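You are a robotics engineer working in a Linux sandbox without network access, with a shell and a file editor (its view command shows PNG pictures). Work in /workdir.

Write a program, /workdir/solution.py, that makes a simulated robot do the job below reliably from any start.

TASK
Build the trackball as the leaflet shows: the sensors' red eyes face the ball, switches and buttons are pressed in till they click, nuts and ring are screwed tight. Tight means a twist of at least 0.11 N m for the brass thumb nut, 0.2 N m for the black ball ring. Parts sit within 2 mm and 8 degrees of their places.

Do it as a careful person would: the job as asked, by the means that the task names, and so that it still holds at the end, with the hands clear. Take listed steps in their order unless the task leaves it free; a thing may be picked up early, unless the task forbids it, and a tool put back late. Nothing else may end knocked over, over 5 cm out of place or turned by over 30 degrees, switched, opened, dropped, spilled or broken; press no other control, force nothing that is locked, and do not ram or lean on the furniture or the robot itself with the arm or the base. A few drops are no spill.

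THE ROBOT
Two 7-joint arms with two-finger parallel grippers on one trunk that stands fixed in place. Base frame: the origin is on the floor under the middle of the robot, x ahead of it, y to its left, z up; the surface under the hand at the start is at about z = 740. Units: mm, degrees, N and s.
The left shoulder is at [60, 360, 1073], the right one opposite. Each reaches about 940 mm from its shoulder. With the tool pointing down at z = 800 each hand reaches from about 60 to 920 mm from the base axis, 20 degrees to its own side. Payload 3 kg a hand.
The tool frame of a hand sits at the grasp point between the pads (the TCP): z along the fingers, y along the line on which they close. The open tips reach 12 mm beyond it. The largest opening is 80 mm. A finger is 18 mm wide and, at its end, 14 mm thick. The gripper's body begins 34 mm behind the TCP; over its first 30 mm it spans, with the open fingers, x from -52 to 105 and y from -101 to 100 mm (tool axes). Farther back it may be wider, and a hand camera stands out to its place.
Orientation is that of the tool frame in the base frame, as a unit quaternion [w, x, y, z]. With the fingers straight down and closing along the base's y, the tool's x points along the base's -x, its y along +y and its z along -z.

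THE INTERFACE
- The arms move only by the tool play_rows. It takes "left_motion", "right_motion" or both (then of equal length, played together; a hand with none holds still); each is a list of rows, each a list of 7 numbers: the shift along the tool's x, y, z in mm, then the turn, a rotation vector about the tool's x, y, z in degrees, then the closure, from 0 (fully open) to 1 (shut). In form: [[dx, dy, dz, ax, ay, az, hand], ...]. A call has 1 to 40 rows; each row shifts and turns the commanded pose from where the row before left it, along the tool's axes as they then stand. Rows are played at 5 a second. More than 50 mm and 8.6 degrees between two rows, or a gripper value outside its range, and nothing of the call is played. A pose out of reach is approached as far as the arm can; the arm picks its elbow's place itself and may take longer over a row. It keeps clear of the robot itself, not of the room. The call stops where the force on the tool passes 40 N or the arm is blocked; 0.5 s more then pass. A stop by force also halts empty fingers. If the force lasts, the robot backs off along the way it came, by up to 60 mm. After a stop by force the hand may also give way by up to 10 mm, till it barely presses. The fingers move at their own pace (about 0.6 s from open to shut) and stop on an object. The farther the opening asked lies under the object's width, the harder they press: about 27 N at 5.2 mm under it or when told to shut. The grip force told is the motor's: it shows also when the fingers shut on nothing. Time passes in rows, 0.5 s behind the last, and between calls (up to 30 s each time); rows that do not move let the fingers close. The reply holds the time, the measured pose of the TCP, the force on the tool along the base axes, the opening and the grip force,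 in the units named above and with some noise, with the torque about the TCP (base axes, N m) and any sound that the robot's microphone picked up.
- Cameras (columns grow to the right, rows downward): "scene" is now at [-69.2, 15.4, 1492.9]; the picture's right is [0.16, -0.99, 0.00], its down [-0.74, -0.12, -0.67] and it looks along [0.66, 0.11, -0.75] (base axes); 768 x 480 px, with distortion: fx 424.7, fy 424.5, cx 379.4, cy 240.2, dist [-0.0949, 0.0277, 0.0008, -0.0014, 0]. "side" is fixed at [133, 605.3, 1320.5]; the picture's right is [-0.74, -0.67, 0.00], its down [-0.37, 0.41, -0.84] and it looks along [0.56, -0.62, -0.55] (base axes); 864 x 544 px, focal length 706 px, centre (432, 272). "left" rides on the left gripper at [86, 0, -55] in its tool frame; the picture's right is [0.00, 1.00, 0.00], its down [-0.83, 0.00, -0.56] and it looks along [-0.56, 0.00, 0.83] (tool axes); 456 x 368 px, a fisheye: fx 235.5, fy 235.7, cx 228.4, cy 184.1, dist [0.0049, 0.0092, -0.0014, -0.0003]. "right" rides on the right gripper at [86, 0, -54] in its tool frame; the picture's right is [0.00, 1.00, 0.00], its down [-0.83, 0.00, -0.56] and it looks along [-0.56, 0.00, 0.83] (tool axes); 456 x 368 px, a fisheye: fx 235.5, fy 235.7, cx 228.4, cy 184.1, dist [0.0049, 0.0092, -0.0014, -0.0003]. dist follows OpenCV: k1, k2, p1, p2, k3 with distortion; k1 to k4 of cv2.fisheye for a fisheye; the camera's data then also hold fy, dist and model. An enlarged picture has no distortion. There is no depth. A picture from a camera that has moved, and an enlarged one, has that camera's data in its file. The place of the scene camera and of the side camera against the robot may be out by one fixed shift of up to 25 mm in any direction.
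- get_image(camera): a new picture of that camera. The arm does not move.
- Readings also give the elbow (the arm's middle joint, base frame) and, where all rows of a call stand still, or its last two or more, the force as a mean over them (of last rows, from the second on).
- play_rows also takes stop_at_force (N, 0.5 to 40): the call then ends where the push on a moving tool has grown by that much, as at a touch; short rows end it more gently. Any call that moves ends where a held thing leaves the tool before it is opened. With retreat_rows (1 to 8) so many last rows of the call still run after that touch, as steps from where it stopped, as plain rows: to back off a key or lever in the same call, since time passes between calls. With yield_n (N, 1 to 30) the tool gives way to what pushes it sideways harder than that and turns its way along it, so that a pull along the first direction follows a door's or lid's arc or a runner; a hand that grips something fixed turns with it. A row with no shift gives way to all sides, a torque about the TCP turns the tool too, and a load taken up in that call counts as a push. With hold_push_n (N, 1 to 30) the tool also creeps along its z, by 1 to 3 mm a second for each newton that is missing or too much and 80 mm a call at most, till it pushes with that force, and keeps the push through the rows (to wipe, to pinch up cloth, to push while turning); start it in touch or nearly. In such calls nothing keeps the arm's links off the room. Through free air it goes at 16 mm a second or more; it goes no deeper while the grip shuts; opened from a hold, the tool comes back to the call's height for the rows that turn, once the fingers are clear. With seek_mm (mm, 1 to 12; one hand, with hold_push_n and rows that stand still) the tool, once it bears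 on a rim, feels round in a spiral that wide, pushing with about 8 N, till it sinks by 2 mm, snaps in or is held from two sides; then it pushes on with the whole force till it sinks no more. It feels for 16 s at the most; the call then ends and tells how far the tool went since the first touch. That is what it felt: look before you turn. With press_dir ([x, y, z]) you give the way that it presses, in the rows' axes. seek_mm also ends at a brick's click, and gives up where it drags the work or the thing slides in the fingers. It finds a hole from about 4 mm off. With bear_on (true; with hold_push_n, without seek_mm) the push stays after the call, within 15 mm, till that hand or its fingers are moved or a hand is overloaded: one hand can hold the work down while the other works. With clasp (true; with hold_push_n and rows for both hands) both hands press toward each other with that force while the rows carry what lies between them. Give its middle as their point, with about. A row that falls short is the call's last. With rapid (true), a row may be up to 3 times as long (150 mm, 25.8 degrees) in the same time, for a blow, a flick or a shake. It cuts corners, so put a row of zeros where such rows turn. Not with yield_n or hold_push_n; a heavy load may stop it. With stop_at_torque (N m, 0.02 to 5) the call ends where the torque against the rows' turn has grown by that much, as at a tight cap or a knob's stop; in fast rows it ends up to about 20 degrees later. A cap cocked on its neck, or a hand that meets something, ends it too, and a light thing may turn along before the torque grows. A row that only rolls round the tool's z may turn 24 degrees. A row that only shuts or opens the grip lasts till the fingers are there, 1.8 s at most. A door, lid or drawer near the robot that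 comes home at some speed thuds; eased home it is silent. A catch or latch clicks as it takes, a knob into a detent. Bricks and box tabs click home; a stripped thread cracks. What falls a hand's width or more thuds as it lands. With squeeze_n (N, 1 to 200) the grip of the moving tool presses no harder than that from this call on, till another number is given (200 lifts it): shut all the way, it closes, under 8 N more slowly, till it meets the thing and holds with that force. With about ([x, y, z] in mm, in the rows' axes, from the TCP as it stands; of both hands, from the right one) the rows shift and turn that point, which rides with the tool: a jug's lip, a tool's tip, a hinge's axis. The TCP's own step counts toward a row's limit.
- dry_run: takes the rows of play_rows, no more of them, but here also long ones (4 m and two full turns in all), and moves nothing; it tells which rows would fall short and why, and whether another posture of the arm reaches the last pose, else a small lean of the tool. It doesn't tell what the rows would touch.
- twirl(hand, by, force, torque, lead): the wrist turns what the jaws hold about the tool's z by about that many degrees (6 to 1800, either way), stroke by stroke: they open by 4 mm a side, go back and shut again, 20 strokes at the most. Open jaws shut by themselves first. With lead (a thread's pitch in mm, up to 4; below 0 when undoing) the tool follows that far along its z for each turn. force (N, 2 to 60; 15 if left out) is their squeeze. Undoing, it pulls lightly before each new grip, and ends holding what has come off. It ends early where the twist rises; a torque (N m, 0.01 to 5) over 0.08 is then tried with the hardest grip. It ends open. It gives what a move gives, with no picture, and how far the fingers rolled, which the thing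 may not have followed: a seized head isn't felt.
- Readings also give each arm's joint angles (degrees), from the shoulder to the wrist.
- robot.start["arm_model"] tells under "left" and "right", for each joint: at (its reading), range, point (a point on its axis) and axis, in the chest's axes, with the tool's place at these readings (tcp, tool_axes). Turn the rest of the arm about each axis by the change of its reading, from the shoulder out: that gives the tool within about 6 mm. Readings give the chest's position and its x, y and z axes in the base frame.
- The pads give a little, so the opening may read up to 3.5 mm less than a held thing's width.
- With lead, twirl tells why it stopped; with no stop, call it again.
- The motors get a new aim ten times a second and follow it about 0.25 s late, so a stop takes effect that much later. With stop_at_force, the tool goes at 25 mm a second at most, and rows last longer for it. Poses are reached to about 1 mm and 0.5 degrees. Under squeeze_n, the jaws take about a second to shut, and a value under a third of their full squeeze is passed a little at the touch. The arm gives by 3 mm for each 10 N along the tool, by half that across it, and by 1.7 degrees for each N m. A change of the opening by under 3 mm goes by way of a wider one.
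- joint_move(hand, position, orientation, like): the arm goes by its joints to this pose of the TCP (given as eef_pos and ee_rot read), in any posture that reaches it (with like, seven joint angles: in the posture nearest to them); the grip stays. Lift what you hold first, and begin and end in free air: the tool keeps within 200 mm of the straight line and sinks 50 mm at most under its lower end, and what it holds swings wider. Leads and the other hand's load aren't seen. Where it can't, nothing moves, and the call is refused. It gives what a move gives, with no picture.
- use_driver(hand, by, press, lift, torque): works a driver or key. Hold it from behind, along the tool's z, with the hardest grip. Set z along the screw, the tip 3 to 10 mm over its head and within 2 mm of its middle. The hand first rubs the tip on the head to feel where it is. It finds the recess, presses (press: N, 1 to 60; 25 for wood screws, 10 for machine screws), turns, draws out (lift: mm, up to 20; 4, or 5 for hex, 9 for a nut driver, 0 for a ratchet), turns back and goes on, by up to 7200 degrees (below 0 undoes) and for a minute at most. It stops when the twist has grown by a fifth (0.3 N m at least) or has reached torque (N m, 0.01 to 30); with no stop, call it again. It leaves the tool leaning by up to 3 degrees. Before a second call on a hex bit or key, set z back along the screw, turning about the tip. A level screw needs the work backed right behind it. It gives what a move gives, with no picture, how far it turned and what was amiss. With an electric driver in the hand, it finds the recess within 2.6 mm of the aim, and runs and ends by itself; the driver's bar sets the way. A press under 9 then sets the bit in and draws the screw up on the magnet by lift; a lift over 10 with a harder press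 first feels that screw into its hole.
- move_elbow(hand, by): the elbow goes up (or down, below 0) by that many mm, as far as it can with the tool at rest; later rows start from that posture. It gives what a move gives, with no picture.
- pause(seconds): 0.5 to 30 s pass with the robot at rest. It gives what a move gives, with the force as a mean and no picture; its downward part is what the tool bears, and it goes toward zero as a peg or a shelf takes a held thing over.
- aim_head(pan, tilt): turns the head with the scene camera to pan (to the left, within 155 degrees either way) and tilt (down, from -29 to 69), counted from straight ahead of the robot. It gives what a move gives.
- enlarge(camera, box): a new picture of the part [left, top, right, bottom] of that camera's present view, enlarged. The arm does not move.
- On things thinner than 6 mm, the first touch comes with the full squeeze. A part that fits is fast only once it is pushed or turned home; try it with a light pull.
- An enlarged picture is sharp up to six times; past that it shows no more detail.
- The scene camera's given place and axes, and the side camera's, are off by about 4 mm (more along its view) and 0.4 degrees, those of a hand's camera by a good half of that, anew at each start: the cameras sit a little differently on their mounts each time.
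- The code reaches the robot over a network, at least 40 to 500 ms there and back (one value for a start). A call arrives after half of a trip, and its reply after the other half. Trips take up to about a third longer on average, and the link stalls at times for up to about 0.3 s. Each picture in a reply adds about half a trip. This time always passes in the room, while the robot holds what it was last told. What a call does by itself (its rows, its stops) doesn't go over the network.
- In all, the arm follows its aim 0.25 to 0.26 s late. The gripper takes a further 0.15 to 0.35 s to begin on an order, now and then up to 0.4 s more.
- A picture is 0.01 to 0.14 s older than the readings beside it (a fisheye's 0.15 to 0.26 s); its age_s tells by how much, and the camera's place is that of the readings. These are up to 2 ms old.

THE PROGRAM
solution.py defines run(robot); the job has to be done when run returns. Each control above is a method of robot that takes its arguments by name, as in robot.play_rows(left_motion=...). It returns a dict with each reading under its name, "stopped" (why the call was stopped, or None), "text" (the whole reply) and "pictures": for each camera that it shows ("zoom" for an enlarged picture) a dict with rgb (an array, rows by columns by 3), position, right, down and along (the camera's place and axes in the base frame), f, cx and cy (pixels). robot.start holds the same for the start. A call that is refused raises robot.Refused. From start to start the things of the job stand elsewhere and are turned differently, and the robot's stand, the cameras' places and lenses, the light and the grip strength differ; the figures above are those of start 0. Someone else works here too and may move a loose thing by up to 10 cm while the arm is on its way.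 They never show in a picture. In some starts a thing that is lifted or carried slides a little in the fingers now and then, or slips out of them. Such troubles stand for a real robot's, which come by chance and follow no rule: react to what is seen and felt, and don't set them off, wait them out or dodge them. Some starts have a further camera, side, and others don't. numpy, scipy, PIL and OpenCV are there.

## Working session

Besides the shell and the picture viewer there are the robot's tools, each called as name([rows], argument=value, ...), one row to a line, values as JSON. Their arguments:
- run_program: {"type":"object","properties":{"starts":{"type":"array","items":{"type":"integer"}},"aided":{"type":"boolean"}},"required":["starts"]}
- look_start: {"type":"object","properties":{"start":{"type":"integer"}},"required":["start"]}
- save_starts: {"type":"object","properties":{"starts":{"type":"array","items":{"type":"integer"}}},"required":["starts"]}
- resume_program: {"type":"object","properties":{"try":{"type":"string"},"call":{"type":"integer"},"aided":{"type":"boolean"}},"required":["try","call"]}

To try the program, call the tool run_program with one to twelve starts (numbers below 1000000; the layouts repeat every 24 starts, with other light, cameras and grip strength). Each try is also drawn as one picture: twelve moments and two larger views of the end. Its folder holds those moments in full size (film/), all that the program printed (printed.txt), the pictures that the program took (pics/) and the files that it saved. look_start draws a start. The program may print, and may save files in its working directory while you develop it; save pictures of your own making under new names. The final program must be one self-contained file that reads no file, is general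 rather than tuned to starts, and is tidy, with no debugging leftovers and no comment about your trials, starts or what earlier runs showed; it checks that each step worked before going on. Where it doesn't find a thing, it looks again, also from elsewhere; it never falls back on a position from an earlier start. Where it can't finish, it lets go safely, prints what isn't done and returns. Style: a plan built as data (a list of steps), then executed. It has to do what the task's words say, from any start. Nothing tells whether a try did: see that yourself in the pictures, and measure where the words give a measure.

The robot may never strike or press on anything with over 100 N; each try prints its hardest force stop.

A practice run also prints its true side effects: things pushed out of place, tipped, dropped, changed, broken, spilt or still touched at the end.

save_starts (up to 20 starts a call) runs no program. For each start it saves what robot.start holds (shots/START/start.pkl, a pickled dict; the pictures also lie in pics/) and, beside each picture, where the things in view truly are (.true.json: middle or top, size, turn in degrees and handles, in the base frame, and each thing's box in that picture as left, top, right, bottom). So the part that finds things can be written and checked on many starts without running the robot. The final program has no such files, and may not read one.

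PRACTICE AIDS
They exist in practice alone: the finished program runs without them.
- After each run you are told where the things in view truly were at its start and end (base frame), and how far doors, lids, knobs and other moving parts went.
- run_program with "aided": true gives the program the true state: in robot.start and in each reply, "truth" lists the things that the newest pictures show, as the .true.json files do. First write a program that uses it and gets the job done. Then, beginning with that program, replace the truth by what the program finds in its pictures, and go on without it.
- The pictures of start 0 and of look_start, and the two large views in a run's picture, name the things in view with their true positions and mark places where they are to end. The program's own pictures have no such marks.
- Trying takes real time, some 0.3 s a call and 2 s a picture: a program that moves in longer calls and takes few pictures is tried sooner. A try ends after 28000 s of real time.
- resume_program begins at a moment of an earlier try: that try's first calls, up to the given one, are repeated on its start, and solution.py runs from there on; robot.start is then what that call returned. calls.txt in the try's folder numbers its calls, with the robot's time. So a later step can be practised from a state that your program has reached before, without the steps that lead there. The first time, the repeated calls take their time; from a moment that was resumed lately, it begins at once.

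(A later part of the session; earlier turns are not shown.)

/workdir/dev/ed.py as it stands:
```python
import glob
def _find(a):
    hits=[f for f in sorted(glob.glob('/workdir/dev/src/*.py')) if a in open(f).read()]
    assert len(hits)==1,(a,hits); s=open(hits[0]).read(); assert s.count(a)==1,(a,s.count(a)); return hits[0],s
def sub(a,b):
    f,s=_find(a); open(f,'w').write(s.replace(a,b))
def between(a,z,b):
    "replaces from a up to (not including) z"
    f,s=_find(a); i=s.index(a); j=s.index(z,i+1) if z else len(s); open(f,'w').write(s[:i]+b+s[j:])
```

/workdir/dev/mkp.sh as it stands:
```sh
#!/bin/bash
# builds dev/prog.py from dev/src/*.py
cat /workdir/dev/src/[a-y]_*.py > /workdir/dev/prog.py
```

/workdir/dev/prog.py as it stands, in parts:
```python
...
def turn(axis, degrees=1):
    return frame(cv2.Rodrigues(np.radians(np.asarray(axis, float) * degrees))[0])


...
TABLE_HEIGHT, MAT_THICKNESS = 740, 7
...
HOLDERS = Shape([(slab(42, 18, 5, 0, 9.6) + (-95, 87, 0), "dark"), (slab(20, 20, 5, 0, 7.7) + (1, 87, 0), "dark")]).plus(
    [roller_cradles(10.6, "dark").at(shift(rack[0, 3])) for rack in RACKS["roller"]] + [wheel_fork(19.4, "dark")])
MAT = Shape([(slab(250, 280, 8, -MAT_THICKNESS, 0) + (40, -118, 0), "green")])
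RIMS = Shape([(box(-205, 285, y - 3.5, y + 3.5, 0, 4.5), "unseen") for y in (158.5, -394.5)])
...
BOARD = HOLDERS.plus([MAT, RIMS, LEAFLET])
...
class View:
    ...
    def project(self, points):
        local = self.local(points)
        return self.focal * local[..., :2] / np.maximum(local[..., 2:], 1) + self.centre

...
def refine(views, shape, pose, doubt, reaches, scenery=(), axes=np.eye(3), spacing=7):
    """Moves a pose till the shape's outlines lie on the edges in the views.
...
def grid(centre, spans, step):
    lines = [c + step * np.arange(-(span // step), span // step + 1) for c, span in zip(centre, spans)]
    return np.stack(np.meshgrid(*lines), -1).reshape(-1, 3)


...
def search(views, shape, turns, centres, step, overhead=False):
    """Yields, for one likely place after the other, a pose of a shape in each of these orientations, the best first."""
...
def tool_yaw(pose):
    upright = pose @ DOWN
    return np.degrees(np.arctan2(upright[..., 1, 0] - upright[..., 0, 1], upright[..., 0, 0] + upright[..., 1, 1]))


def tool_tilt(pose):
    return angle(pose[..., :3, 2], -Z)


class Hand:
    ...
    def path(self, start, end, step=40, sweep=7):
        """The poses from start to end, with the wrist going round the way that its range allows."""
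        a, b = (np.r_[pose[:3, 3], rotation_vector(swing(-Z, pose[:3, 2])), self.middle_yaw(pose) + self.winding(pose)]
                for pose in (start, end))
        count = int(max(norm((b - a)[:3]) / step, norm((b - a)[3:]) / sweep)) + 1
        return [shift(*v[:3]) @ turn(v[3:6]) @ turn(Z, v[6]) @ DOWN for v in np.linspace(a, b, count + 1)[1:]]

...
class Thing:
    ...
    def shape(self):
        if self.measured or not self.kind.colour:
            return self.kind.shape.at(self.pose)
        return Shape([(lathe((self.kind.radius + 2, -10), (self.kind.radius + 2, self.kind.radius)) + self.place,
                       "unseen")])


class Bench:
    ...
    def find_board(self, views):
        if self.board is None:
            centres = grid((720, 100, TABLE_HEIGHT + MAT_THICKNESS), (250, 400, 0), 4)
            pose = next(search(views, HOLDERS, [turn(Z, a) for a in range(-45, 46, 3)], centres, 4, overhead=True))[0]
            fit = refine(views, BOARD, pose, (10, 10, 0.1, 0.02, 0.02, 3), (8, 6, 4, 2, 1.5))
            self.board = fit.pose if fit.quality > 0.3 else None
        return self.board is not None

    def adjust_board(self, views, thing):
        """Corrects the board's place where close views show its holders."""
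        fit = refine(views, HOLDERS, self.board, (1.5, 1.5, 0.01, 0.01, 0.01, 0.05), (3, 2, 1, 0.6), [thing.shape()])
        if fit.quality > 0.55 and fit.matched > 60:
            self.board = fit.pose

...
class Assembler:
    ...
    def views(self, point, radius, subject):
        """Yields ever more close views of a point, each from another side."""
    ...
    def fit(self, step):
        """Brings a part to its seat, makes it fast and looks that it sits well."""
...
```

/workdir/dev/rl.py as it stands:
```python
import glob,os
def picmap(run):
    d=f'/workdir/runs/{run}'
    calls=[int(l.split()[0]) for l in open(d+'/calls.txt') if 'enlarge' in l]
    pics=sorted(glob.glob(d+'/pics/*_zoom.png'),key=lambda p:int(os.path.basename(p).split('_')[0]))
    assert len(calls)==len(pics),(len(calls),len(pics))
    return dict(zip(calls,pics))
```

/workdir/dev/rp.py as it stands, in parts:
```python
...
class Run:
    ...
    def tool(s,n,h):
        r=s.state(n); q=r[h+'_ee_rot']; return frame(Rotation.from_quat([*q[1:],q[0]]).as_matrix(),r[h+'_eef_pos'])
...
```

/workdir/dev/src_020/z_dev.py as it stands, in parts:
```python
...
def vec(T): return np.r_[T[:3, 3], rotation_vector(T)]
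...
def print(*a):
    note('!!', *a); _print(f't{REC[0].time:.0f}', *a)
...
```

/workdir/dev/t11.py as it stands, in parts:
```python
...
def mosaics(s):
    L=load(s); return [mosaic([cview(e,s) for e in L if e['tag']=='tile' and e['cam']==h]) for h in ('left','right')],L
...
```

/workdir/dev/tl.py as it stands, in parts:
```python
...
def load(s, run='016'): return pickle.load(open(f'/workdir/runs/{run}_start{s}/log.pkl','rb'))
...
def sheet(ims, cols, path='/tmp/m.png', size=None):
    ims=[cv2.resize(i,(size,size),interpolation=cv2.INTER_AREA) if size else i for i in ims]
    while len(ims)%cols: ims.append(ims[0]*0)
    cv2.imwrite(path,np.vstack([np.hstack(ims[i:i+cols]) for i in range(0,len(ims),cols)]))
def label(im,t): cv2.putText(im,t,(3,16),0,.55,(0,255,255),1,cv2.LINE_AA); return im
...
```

```bash
cd /workdir/dev; cat > t26.py <<'E'
from rp import *
r=Run(sys.argv[1]); h=sys.argv[2]
for n in range(int(sys.argv[3]),int(sys.argv[4])):
    name,k,rep=r.log[n]
    if isinstance(rep,dict) and (h+'_motion' in k and name=='play_rows' or k.get('hand')==h):
        T=r.tool(n,h); print(n,name[:4],T[:3,3].round(),'tilt%.0f yaw%.0f'%(tool_tilt(T),tool_yaw(T)),'elb',np.round(rep[h+'_elbow']),np.round(rep[h+'_joint angles']).astype(int))
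E
python3 t26.py 021_start7 right 195 262; python3 - <<'E'
import pickle,glob
S=pickle.load(open(sorted(glob.glob('/workdir/shots/*/start.pkl'))[0],'rb'))
for h in ('left','right'):
    m=S['arm_model'][h]
    print(m if h=='right' else '')
E
```

```text
200 play [405.  45. 786.] tilt48 yaw165 elb [ 237. -200. 1293.] [ 34  34  26 127 -93  58 -31]
202 play [406.  46. 772.] tilt48 yaw165 elb [ 244. -193. 1286.] [ 34  36  26 126 -94  59 -30]
203 play [405.  46. 755.] tilt48 yaw165 elb [ 246. -183. 1275.] [ 35  38  25 125 -96  59 -28]
204 play [405.  47. 755.] tilt48 yaw165 elb [ 250. -182. 1277.] [ 35  39  25 125 -96  59 -28]
205 play [405.  46. 788.] tilt48 yaw165 elb [ 236. -198. 1295.] [ 34  33  26 127 -93  58 -31]
208 play [410. 143. 768.] tilt33 yaw150 elb [ 372. -312. 1153.] [ -3  68  56 104 -30  45 -91]
209 move [410. 143. 769.] tilt33 yaw150 elb [ 284. -191. 1244.] [  32   45   18  104   28   45 -127]
210 play [410. 143. 755.] tilt33 yaw150 elb [ 286. -187. 1234.] [  32   46   18  103   28   44 -127]
211 play [410. 143. 755.] tilt33 yaw150 elb [ 286. -187. 1234.] [  32   46   18  103   28   44 -127]
212 play [409. 143. 801.] tilt33 yaw150 elb [ 275. -198. 1264.] [  31   41   19  106   28   47 -125]
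213 play [406. 145. 836.] tilt0 yaw110 elb [ 179. -162. 1305.] [ 61  30  -6 114   5  36 -58]
215 play [406. 145. 836.] tilt0 yaw-0 elb [ 132. -130. 1294.] [ 82  34 -27 113  24  39  40]
218 play [400. 148. 789.] tilt36 yaw-30 elb [   6.  -61. 1197.] [112  58 -51 110  12  37  95]
219 move [400. 148. 789.] tilt36 yaw-30 elb [ 100.  -93. 1252.] [ 91  44 -29 109 -25  40 118]
221 play [401. 148. 775.] tilt36 yaw-29 elb [  92.  -82. 1238.] [ 92  46 -31 109 -22  38 116]
222 play [400. 148. 758.] tilt36 yaw-29 elb [  49.  -62. 1205.] [102  54 -41 108  -4  34 106]
223 play [400. 148. 758.] tilt36 yaw-29 elb [  49.  -62. 1205.] [102  54 -41 108  -4  34 106]
224 play [400. 147. 792.] tilt36 yaw-29 elb [  34.  -74. 1220.] [106  52 -45 110  -2  36 103]
227 move [400. 147. 792.] tilt36 yaw-29 elb [  83.  -86. 1248.] [ 95  45 -34 110 -20  38 115]
228 play [414.  96. 774.] tilt50 yaw-0 elb [ 296. -174. 1199.] [36 53  8 86 26 82 30]
229 play [414.  96. 761.] tilt50 yaw-0 elb [ 299. -170. 1190.] [36 55  8 85 25 81 30]
230 play [414.  96. 761.] tilt50 yaw-0 elb [ 299. -170. 1190.] [36 55  8 85 25 81 30]
231 play [414.  96. 806.] tilt50 yaw-0 elb [ 294. -181. 1220.] [35 49  8 88 26 84 31]
232 play [407.  96. 836.] tilt0 yaw0 elb [ 179. -190. 1325.] [ 56  26  -3 122   3  33  50]
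234 play [406.  96. 835.] tilt0 yaw110 elb [ 218. -214. 1318.] [ 36  26  16 122 -13  33 -49]
237 play [406.  96. 798.] tilt1 yaw90 elb [ 227. -198. 1303.] [ 40  31  11 122 -11  28 -30]
239 play [407.  96. 785.] tilt1 yaw90 elb [ 228. -193. 1297.] [ 41  33  11 121 -12  27 -30]
240 play [407.  96. 766.] tilt1 yaw90 elb [ 235. -183. 1285.] [ 41  35  10 120 -12  25 -29]
241 play [407.  96. 766.] tilt1 yaw90 elb [ 235. -183. 1285.] [ 41  35  10 120 -12  25 -29]
242 play [407.  96. 801.] tilt1 yaw90 elb [ 225. -202. 1306.] [ 40  30  12 122 -11  28 -30]
244 play [677.  90. 828.] tilt0 yaw-60 elb [ 289. -150. 1171.] [ 47  58 -17  67  17  57  88]
247 play [678.  88. 827.] tilt0 yaw-60 elb [ 289. -149. 1170.] [ 47  58 -17  66  17  58  89]
248 play [678.  89. 798.] tilt0 yaw-60 elb [ 295. -147. 1156.] [ 47  61 -16  65  18  56  89]
251 play [678.  88. 789.] tilt0 yaw-60 elb [ 295. -145. 1149.] [ 46  62 -16  65  18  55  88]
252 play [677.  86. 786.] tilt1 yaw-60 elb [ 295. -146. 1152.] [ 46  62 -16  66  18  54  88]
253 play [677.  86. 786.] tilt1 yaw-60 elb [ 297. -145. 1153.] [ 46  62 -16  66  18  54  88]
254 play [678.  88. 836.] tilt1 yaw-60 elb [ 290. -154. 1180.] [ 47  57 -16  68  17  57  88]
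256 play [ 440. -397.  955.] tilt1 yaw0 elb [  34. -423. 1393.] [ 25 -21 -33 157 -16  42   6]
257 play [ 443. -396.  957.] tilt1 yaw0 elb [  36. -423. 1389.] [ 26 -21 -33 156 -16  42   6]
258 play [ 540. -170. 1059.] tilt12 yaw0 elb [ 144. -328. 1386.] [ 39   2 -19 116   5  73  18]

{'at': [14.52, 13.12, 4.15, 102.84, -1.05, 64.07, 19.03], 'range': [[-164.0, 164.0], [-99.0, 99.0], [-164.0, 164.0], [6.0, 174.0], [-164.0, 164.0], [-33.0, 179.0], [-209.0, 119.0]], 'point': [[60.0, -360.0, 0.0], [60.0, -360.0, 0.0], [129.4, -342.0, 307.8], [205.5, -316.1, 289.1], [566.6, -193.2, 195.4], [566.6, -193.2, 195.4], [649.8, -164.5, 88.4]], 'axis': [[0.0, 0.0, 1.0], [-0.2508, 0.9681, 0.0], [0.2197, 0.0569, 0.9739], [-0.3184, 0.9478, 0.0164], [0.8502, 0.2932, -0.4372], [-0.326, 0.9454, 0.0], [0.0001, 0.0, -1.0]], 'slides': [False, False, False, False, False, False, False], 'tcp': [649.8, -164.5, -11.6], 'tool_axes': [[-1.0, 0.0, -0.0001], [0.0, 1.0, 0.0], [0.0001, 0.0, -1.0]]}
```

```bash
cd /workdir/dev; python3 - <<'E'
from rp import *
import glob,os
for d in sorted(glob.glob('/workdir/runs/02[01]_start*')):
    r=Run(os.path.basename(d)); out=[]
    for h,s in (('left',1),('right',-1)):
        E=np.array([e[2][h+'_elbow'] for e in r.log if isinstance(e[2],dict) and h+'_elbow' in e[2]]); P=np.array([e[2][h+'_eef_pos'] for e in r.log if isinstance(e[2],dict) and h+'_elbow' in e[2]])
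        out.append(f'{h} elbow y {(s*E[:,1]).min():.0f}..{(s*E[:,1]).max():.0f} zmin {E[:,2].min():.0f} tcp ymax {(s*P[:,1]).max():.0f}')
    print(os.path.basename(d),out, sum(e[0]=='move_elbow' for e in r.log))
E
ls /workdir/shots | tr '\n' ' '; ls /workdir/runs/021_start7 /workdir/runs/021_start7/film
```

```text
020_start0 ['left elbow y 147..438 zmin 1116 tcp ymax 400', 'right elbow y 185..370 zmin 1176 tcp ymax 402'] 0
020_start1 ['left elbow y 164..449 zmin 1120 tcp ymax 400', 'right elbow y 175..371 zmin 1177 tcp ymax 402'] 0
020_start2 ['left elbow y 106..434 zmin 1187 tcp ymax 402', 'right elbow y 147..410 zmin 1104 tcp ymax 401'] 2
020_start3 ['left elbow y 95..448 zmin 1120 tcp ymax 401', 'right elbow y 166..405 zmin 1104 tcp ymax 401'] 3
020_start4 ['left elbow y 142..436 zmin 1104 tcp ymax 400', 'right elbow y 137..421 zmin 1172 tcp ymax 401'] 0
020_start5 ['left elbow y 213..391 zmin 1119 tcp ymax 401', 'right elbow y 128..412 zmin 1130 tcp ymax 403'] 2
020_start6 ['left elbow y 86..382 zmin 1104 tcp ymax 401', 'right elbow y 167..488 zmin 1133 tcp ymax 402'] 2
020_start7 ['left elbow y 163..518 zmin 1165 tcp ymax 427', 'right elbow y 134..415 zmin 1123 tcp ymax 401'] 2
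021_start0 ['left elbow y 194..416 zmin 1192 tcp ymax 401', 'right elbow y 233..372 zmin 1258 tcp ymax 401'] 1
021_start1 ['left elbow y 188..418 zmin 1122 tcp ymax 403', 'right elbow y 168..370 zmin 1175 tcp ymax 403'] 0
021_start10 ['left elbow y 228..386 zmin 1167 tcp ymax 400', 'right elbow y 327..365 zmin 1349 tcp ymax 402'] 0
021_start11 ['left elbow y 215..372 zmin 1143 tcp ymax 401', 'right elbow y 240..369 zmin 1238 tcp ymax 402'] 1
021_start2 ['left elbow y 196..419 zmin 1110 tcp ymax 401', 'right elbow y 77..386 zmin 1134 tcp ymax 401'] 4
021_start3 ['left elbow y 212..397 zmin 1141 tcp ymax 401', 'right elbow y 328..364 zmin 1349 tcp ymax 402'] 1
021_start4 ['left elbow y 250..391 zmin 1217 tcp ymax 399', 'right elbow y 157..405 zmin 1179 tcp ymax 401'] 1
021_start5 ['left elbow y 218..362 zmin 1170 tcp ymax 403', 'right elbow y 250..378 zmin 1227 tcp ymax 402'] 0
021_start6 ['left elbow y 219..390 zmin 1140 tcp ymax 400', 'right elbow y 210..376 zmin 1205 tcp ymax 402'] 0
021_start7 ['left elbow y 206..387 zmin 1148 tcp ymax 402', 'right elbow y 61..423 zmin 1149 tcp ymax 401'] 4
021_start8 ['left elbow y 211..363 zmin 1137 tcp ymax 404', 'right elbow y 231..377 zmin 1199 tcp ymax 401'] 0
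021_start9 ['left elbow y 275..444 zmin 1237 tcp ymax 399', 'right elbow y 322..387 zmin 1351 tcp ymax 400'] 1
0 1 10 11 2 3 4 5 6 7 8 9 /workdir/runs/021_start7:
calls.txt
film
film.png
log.pkl
pics
printed.txt
solution.py
trace.txt

/workdir/runs/021_start7/film:
00_0s.png
01_36s.png
02_58s.png
03_95s.png
04_125s.png
05_159s.png
06_200s.png
07_254s.png
08_319s.png
09_398s.png
10_498s.png
11_605s.png
```

```bash
cd /workdir/runs/021_start7; python3 -c "
import cv2,numpy as np
a=cv2.imread('film/10_498s.png'); print(a.shape)
import glob
b=[cv2.imread(f) for f in sorted(glob.glob('/workdir/shots/7/pics/*scene.png')+glob.glob('/workdir/shots/7/pics/*side.png'))]
ims=[cv2.resize(i,(int(i.shape[1]*440/i.shape[0]),440)) for i in [a]+b[:1]]
cv2.imwrite('/tmp/m.png',np.hstack(ims))"; cd /workdir/dev; python3 t26.py 021_start7 right 257 330; python3 t26.py 021_start7 left 250 258
```

```text
(400, 640, 3)
257 play [ 443. -396.  957.] tilt1 yaw0 elb [  36. -423. 1389.] [ 26 -21 -33 156 -16  42   6]
258 play [ 540. -170. 1059.] tilt12 yaw0 elb [ 144. -328. 1386.] [ 39   2 -19 116   5  73  18]
268 play [ 440. -398.  961.] tilt0 yaw0 elb [  34. -421. 1394.] [ 25 -22 -32 156 -16  44   6]
270 play [ 660. -330. 1040.] tilt12 yaw0 elb [ 234. -312. 1344.] [ 28  20 -29  97  10  78  -4]
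279 play [ 443. -396.  961.] tilt0 yaw0 elb [  37. -422. 1394.] [ 26 -21 -33 156 -17  44   7]
281 play [ 641. -229. 1100.] tilt12 yaw0 elb [ 209. -301. 1358.] [ 34  16 -25  93   8  84   7]
290 play [ 446. -394.  963.] tilt1 yaw-0 elb [  38. -412. 1394.] [ 22 -20 -29 155 -14  44   5]
292 play [ 541. -170. 1060.] tilt12 yaw-0 elb [ 145. -324. 1383.] [ 35   2 -15 116   5  74  18]
301 play [ 439. -400.  962.] tilt0 yaw0 elb [  28. -417. 1392.] [ 21 -21 -29 157 -15  43   5]Traceback (most recent call last):
  File "/workdir/dev/t26.py", line 4, in <module>
    name,k,rep=r.log[n]
               ~~~~~^^^
IndexError: list index out of range
```

View /tmp/m.png

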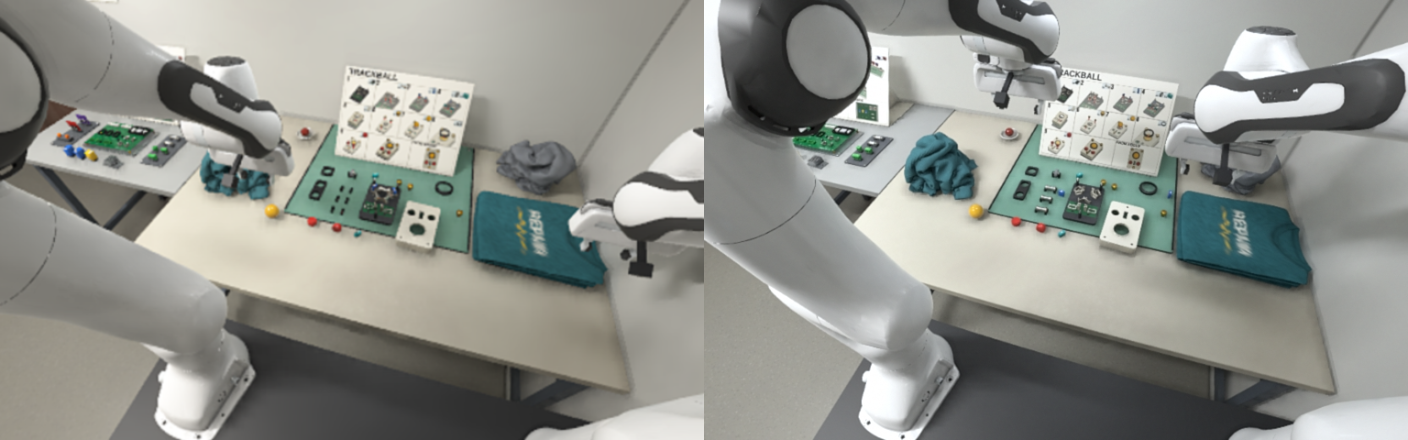

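```bash
cd /workdir/dev; cat > t27.py <<'E'
from rp import *
ims=[]
for s in range(12):
    r=Run(f'021_start{s}'); v,valid=r.mosaics(12)[1]
    im=v.rgb[...,::-1].clip(0,255).astype(np.uint8).copy()
    for y in (-400,-500,-600):
        a,b=v.project(np.array([[450,y,740.],[900,y,740.]])).astype(int); cv2.line(im,tuple(a),tuple(b),(0,0,255),1)
    w=[t for e in r.log[:13] if isinstance(e[2],dict) for t in e[2].get('truth',[]) if 'wheel' in t['name']][0]['centre']
    ims.append(label(cv2.resize(im[80:780,500:1100],(300,350),interpolation=cv2.INTER_AREA),f'{s} {w[0]:.0f} {w[1]:.0f}'))
sheet(ims,6)
E
python3 t27.py
```

```text
(no output)
```

View /tmp/m.png

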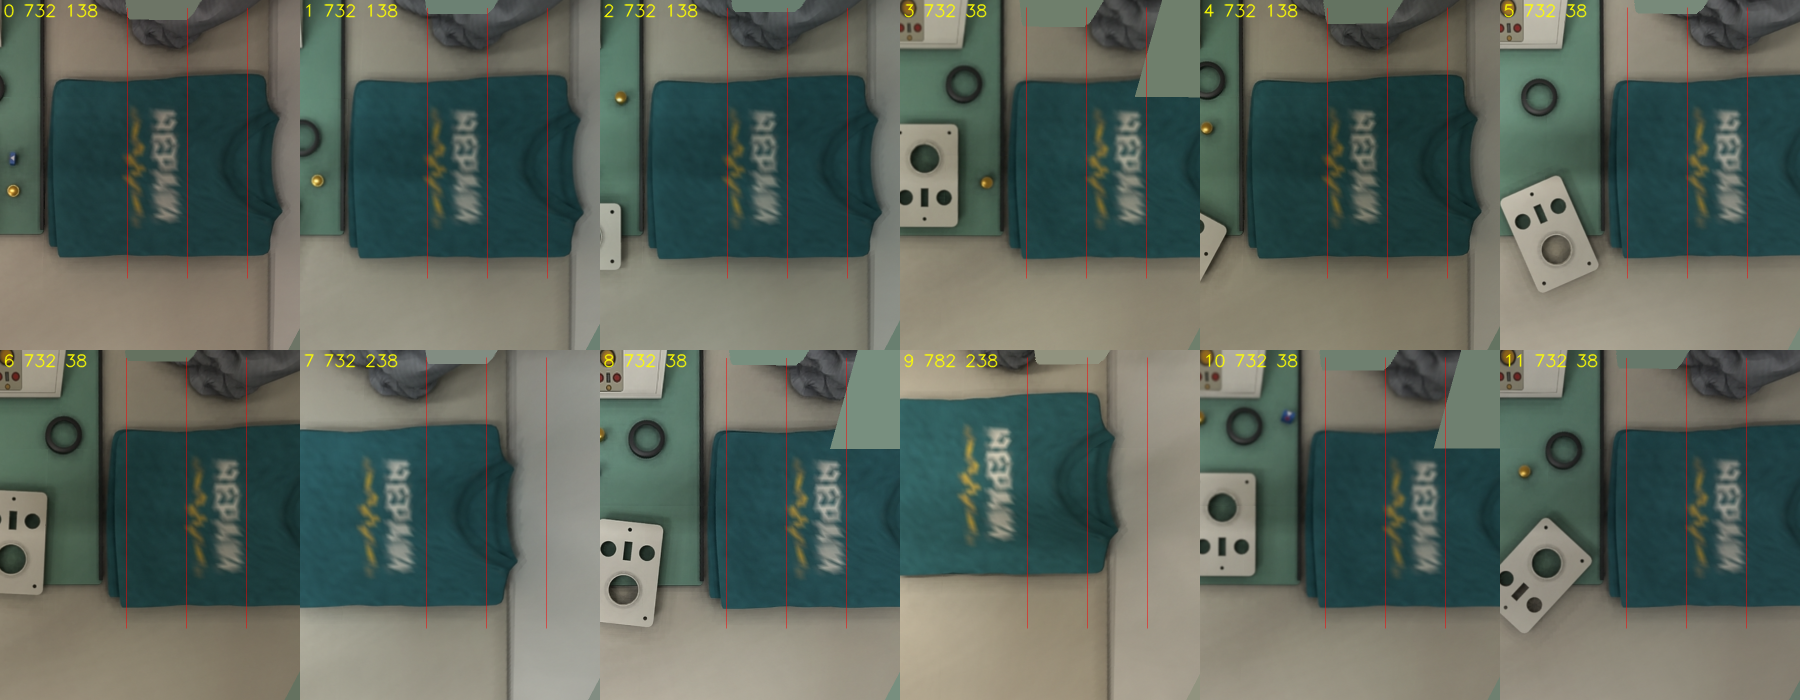

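```bash
cd /workdir/dev; cp -r src src_021; cat > t28.py <<'E'
from rp import *
for s in range(12):
    r=Run(f'021_start{s}'); views=[v for v,_ in r.mosaics(12)]
    w=np.array([t for e in r.log[:13] if isinstance(e[2],dict) for t in e[2].get('truth',[]) if 'wheel' in t['name']][0]['centre'])
    centres = grid((720, 100, TABLE_HEIGHT + MAT_THICKNESS), (250, 400, 0), 4)
    P=next(search(views, HOLDERS, [turn(Z, a) for a in range(-45, 46, 3)], centres, 4, overhead=True))
    out=[]
    for vs,sh,re in ((views,BOARD,(8,6,4,2,1.5)),(views,HOLDERS,(5,4,2,1.5)),(views[::-1],HOLDERS,(5,4,2,1.5))):
        f=max((refine(vs, sh, p, (10, 10, 0.1, 0.02, 0.02, 3), re) for p in P[:3]),key=lambda f:f.quality); v=vec(f.pose); out.append('%5.1f %5.1f %5.2f q%.2f'%(*(v[:2]-w[:2]),v[5],f.quality))
    print(s,' | '.join(out))
E
python3 t28.py; grep -h -E "MISS|seen " /workdir/runs/021_start*/trace.txt | awk '{print $3,$4}' | sort | uniq -c
```

```text
0   1.1  -1.0  0.12 q0.61 |   0.7  -1.1  0.13 q0.73 |   0.6   0.8  0.27 q0.71
1   0.9  -2.0  0.01 q0.59 |   0.6  -2.1  0.03 q0.70 |   0.4  -0.1 -0.06 q0.67
2  -0.5   0.9  0.08 q0.61 |  -1.1   0.9  0.10 q0.65 |   0.1   1.2  0.09 q0.66
3  -0.2  -0.2  0.01 q0.59 |  -0.8  -0.3  0.02 q0.72 |   0.1   0.5 -0.03 q0.73
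4  -1.0   1.4  0.15 q0.57 |  -2.1   1.1 -0.08 q0.67 |  -1.5   0.7 -0.06 q0.68
5  -2.0   2.8  0.30 q0.52 |  -3.1   2.7  0.11 q0.68 |  -1.6   0.9  0.17 q0.71
6  -0.3   3.2  0.26 q0.57 |  -0.7   3.2  0.23 q0.72 |  -1.0   1.3  0.12 q0.71
7   0.3   8.4  0.09 q0.53 |   0.1   0.1  0.18 q0.64 |  -0.0   0.1  0.18 q0.65
8  -0.5   1.4  0.05 q0.59 |  -1.6   1.3 -0.10 q0.76 |  -0.0  -0.7 -0.10 q0.76
9   0.1   7.4  0.14 q0.47 |   1.2   1.0  0.12 q0.80 |   1.2  -0.3  0.11 q0.80
10   1.7   2.1 -0.07 q0.51 |   1.2  -1.2  0.11 q0.54 |   0.7  -0.8  0.10 q0.55
11   0.2   0.1  0.29 q0.53 |  -0.0  -0.2  0.17 q0.75 |  -2.3   1.5  0.16 q0.76
      3 MISS ball
      2 MISS button
      9 MISS nut
     12 MISS roller
      2 MISS wheel
      3 seen button
      1 seen cover
      2 seen nut
     72 seen roller
     13 seen sensor
      3 seen switch
```

```bash
cd /workdir/dev; python3 - <<'E'
from ed import *
sub('''            fit = refine(views, BOARD, pose, (10, 10, 0.1, 0.02, 0.02, 3), (8, 6, 4, 2, 1.5))
            self.board = fit.pose if fit.quality > 0.3 else None''','''            fit = refine(views[::-1], HOLDERS, pose, (10, 10, 0.1, 0.02, 0.02, 3), (5, 4, 2, 1.5))
            self.board = fit.pose if fit.quality > 0.35 else None''')
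sub('''self.board, (1.5, 1.5, 0.01, 0.01, 0.01, 0.05), (3, 2, 1, 0.6), [thing.shape()])''','''self.board, (2, 2, 0.01, 0.01, 0.01, 0.05), (4, 3, 2, 1, 0.6), [thing.shape()])''')
sub('''(40, -118, 0), "green")])''','''(40, -118, 0), "unseen")])''')
E
bash mkp.sh; cat > t29.py <<'E'
from rp import *
import re
ims=[]
for s in range(12):
    r=None
    for l in open(f'/workdir/runs/021_start{s}/trace.txt'):
        m=re.match(r'\[(\d+) t\d+\] MISS (\w+) \[(.*?)\]',l)
        if m:
            r=r or Run(f'021_start{s}'); p=np.array([float(x) for x in m[3].split(',')]); M=r.mosaics(int(m[1])); pair=[]
            for v,valid in M:
                c=v.project(p); pair.append(cv2.getRectSubPix(v.rgb[...,::-1].clip(0,255).astype(np.uint8).copy(),(110,110),tuple(c.astype(float))))
            ims.append(label(cv2.resize(np.hstack(pair),(300,150),interpolation=cv2.INTER_CUBIC),f'{s} {m[1]} {m[2]} {p[0]:.0f} {p[1]:.0f}'))
sheet(ims,5)
E
python3 t29.py
```

```text
(no output)
```

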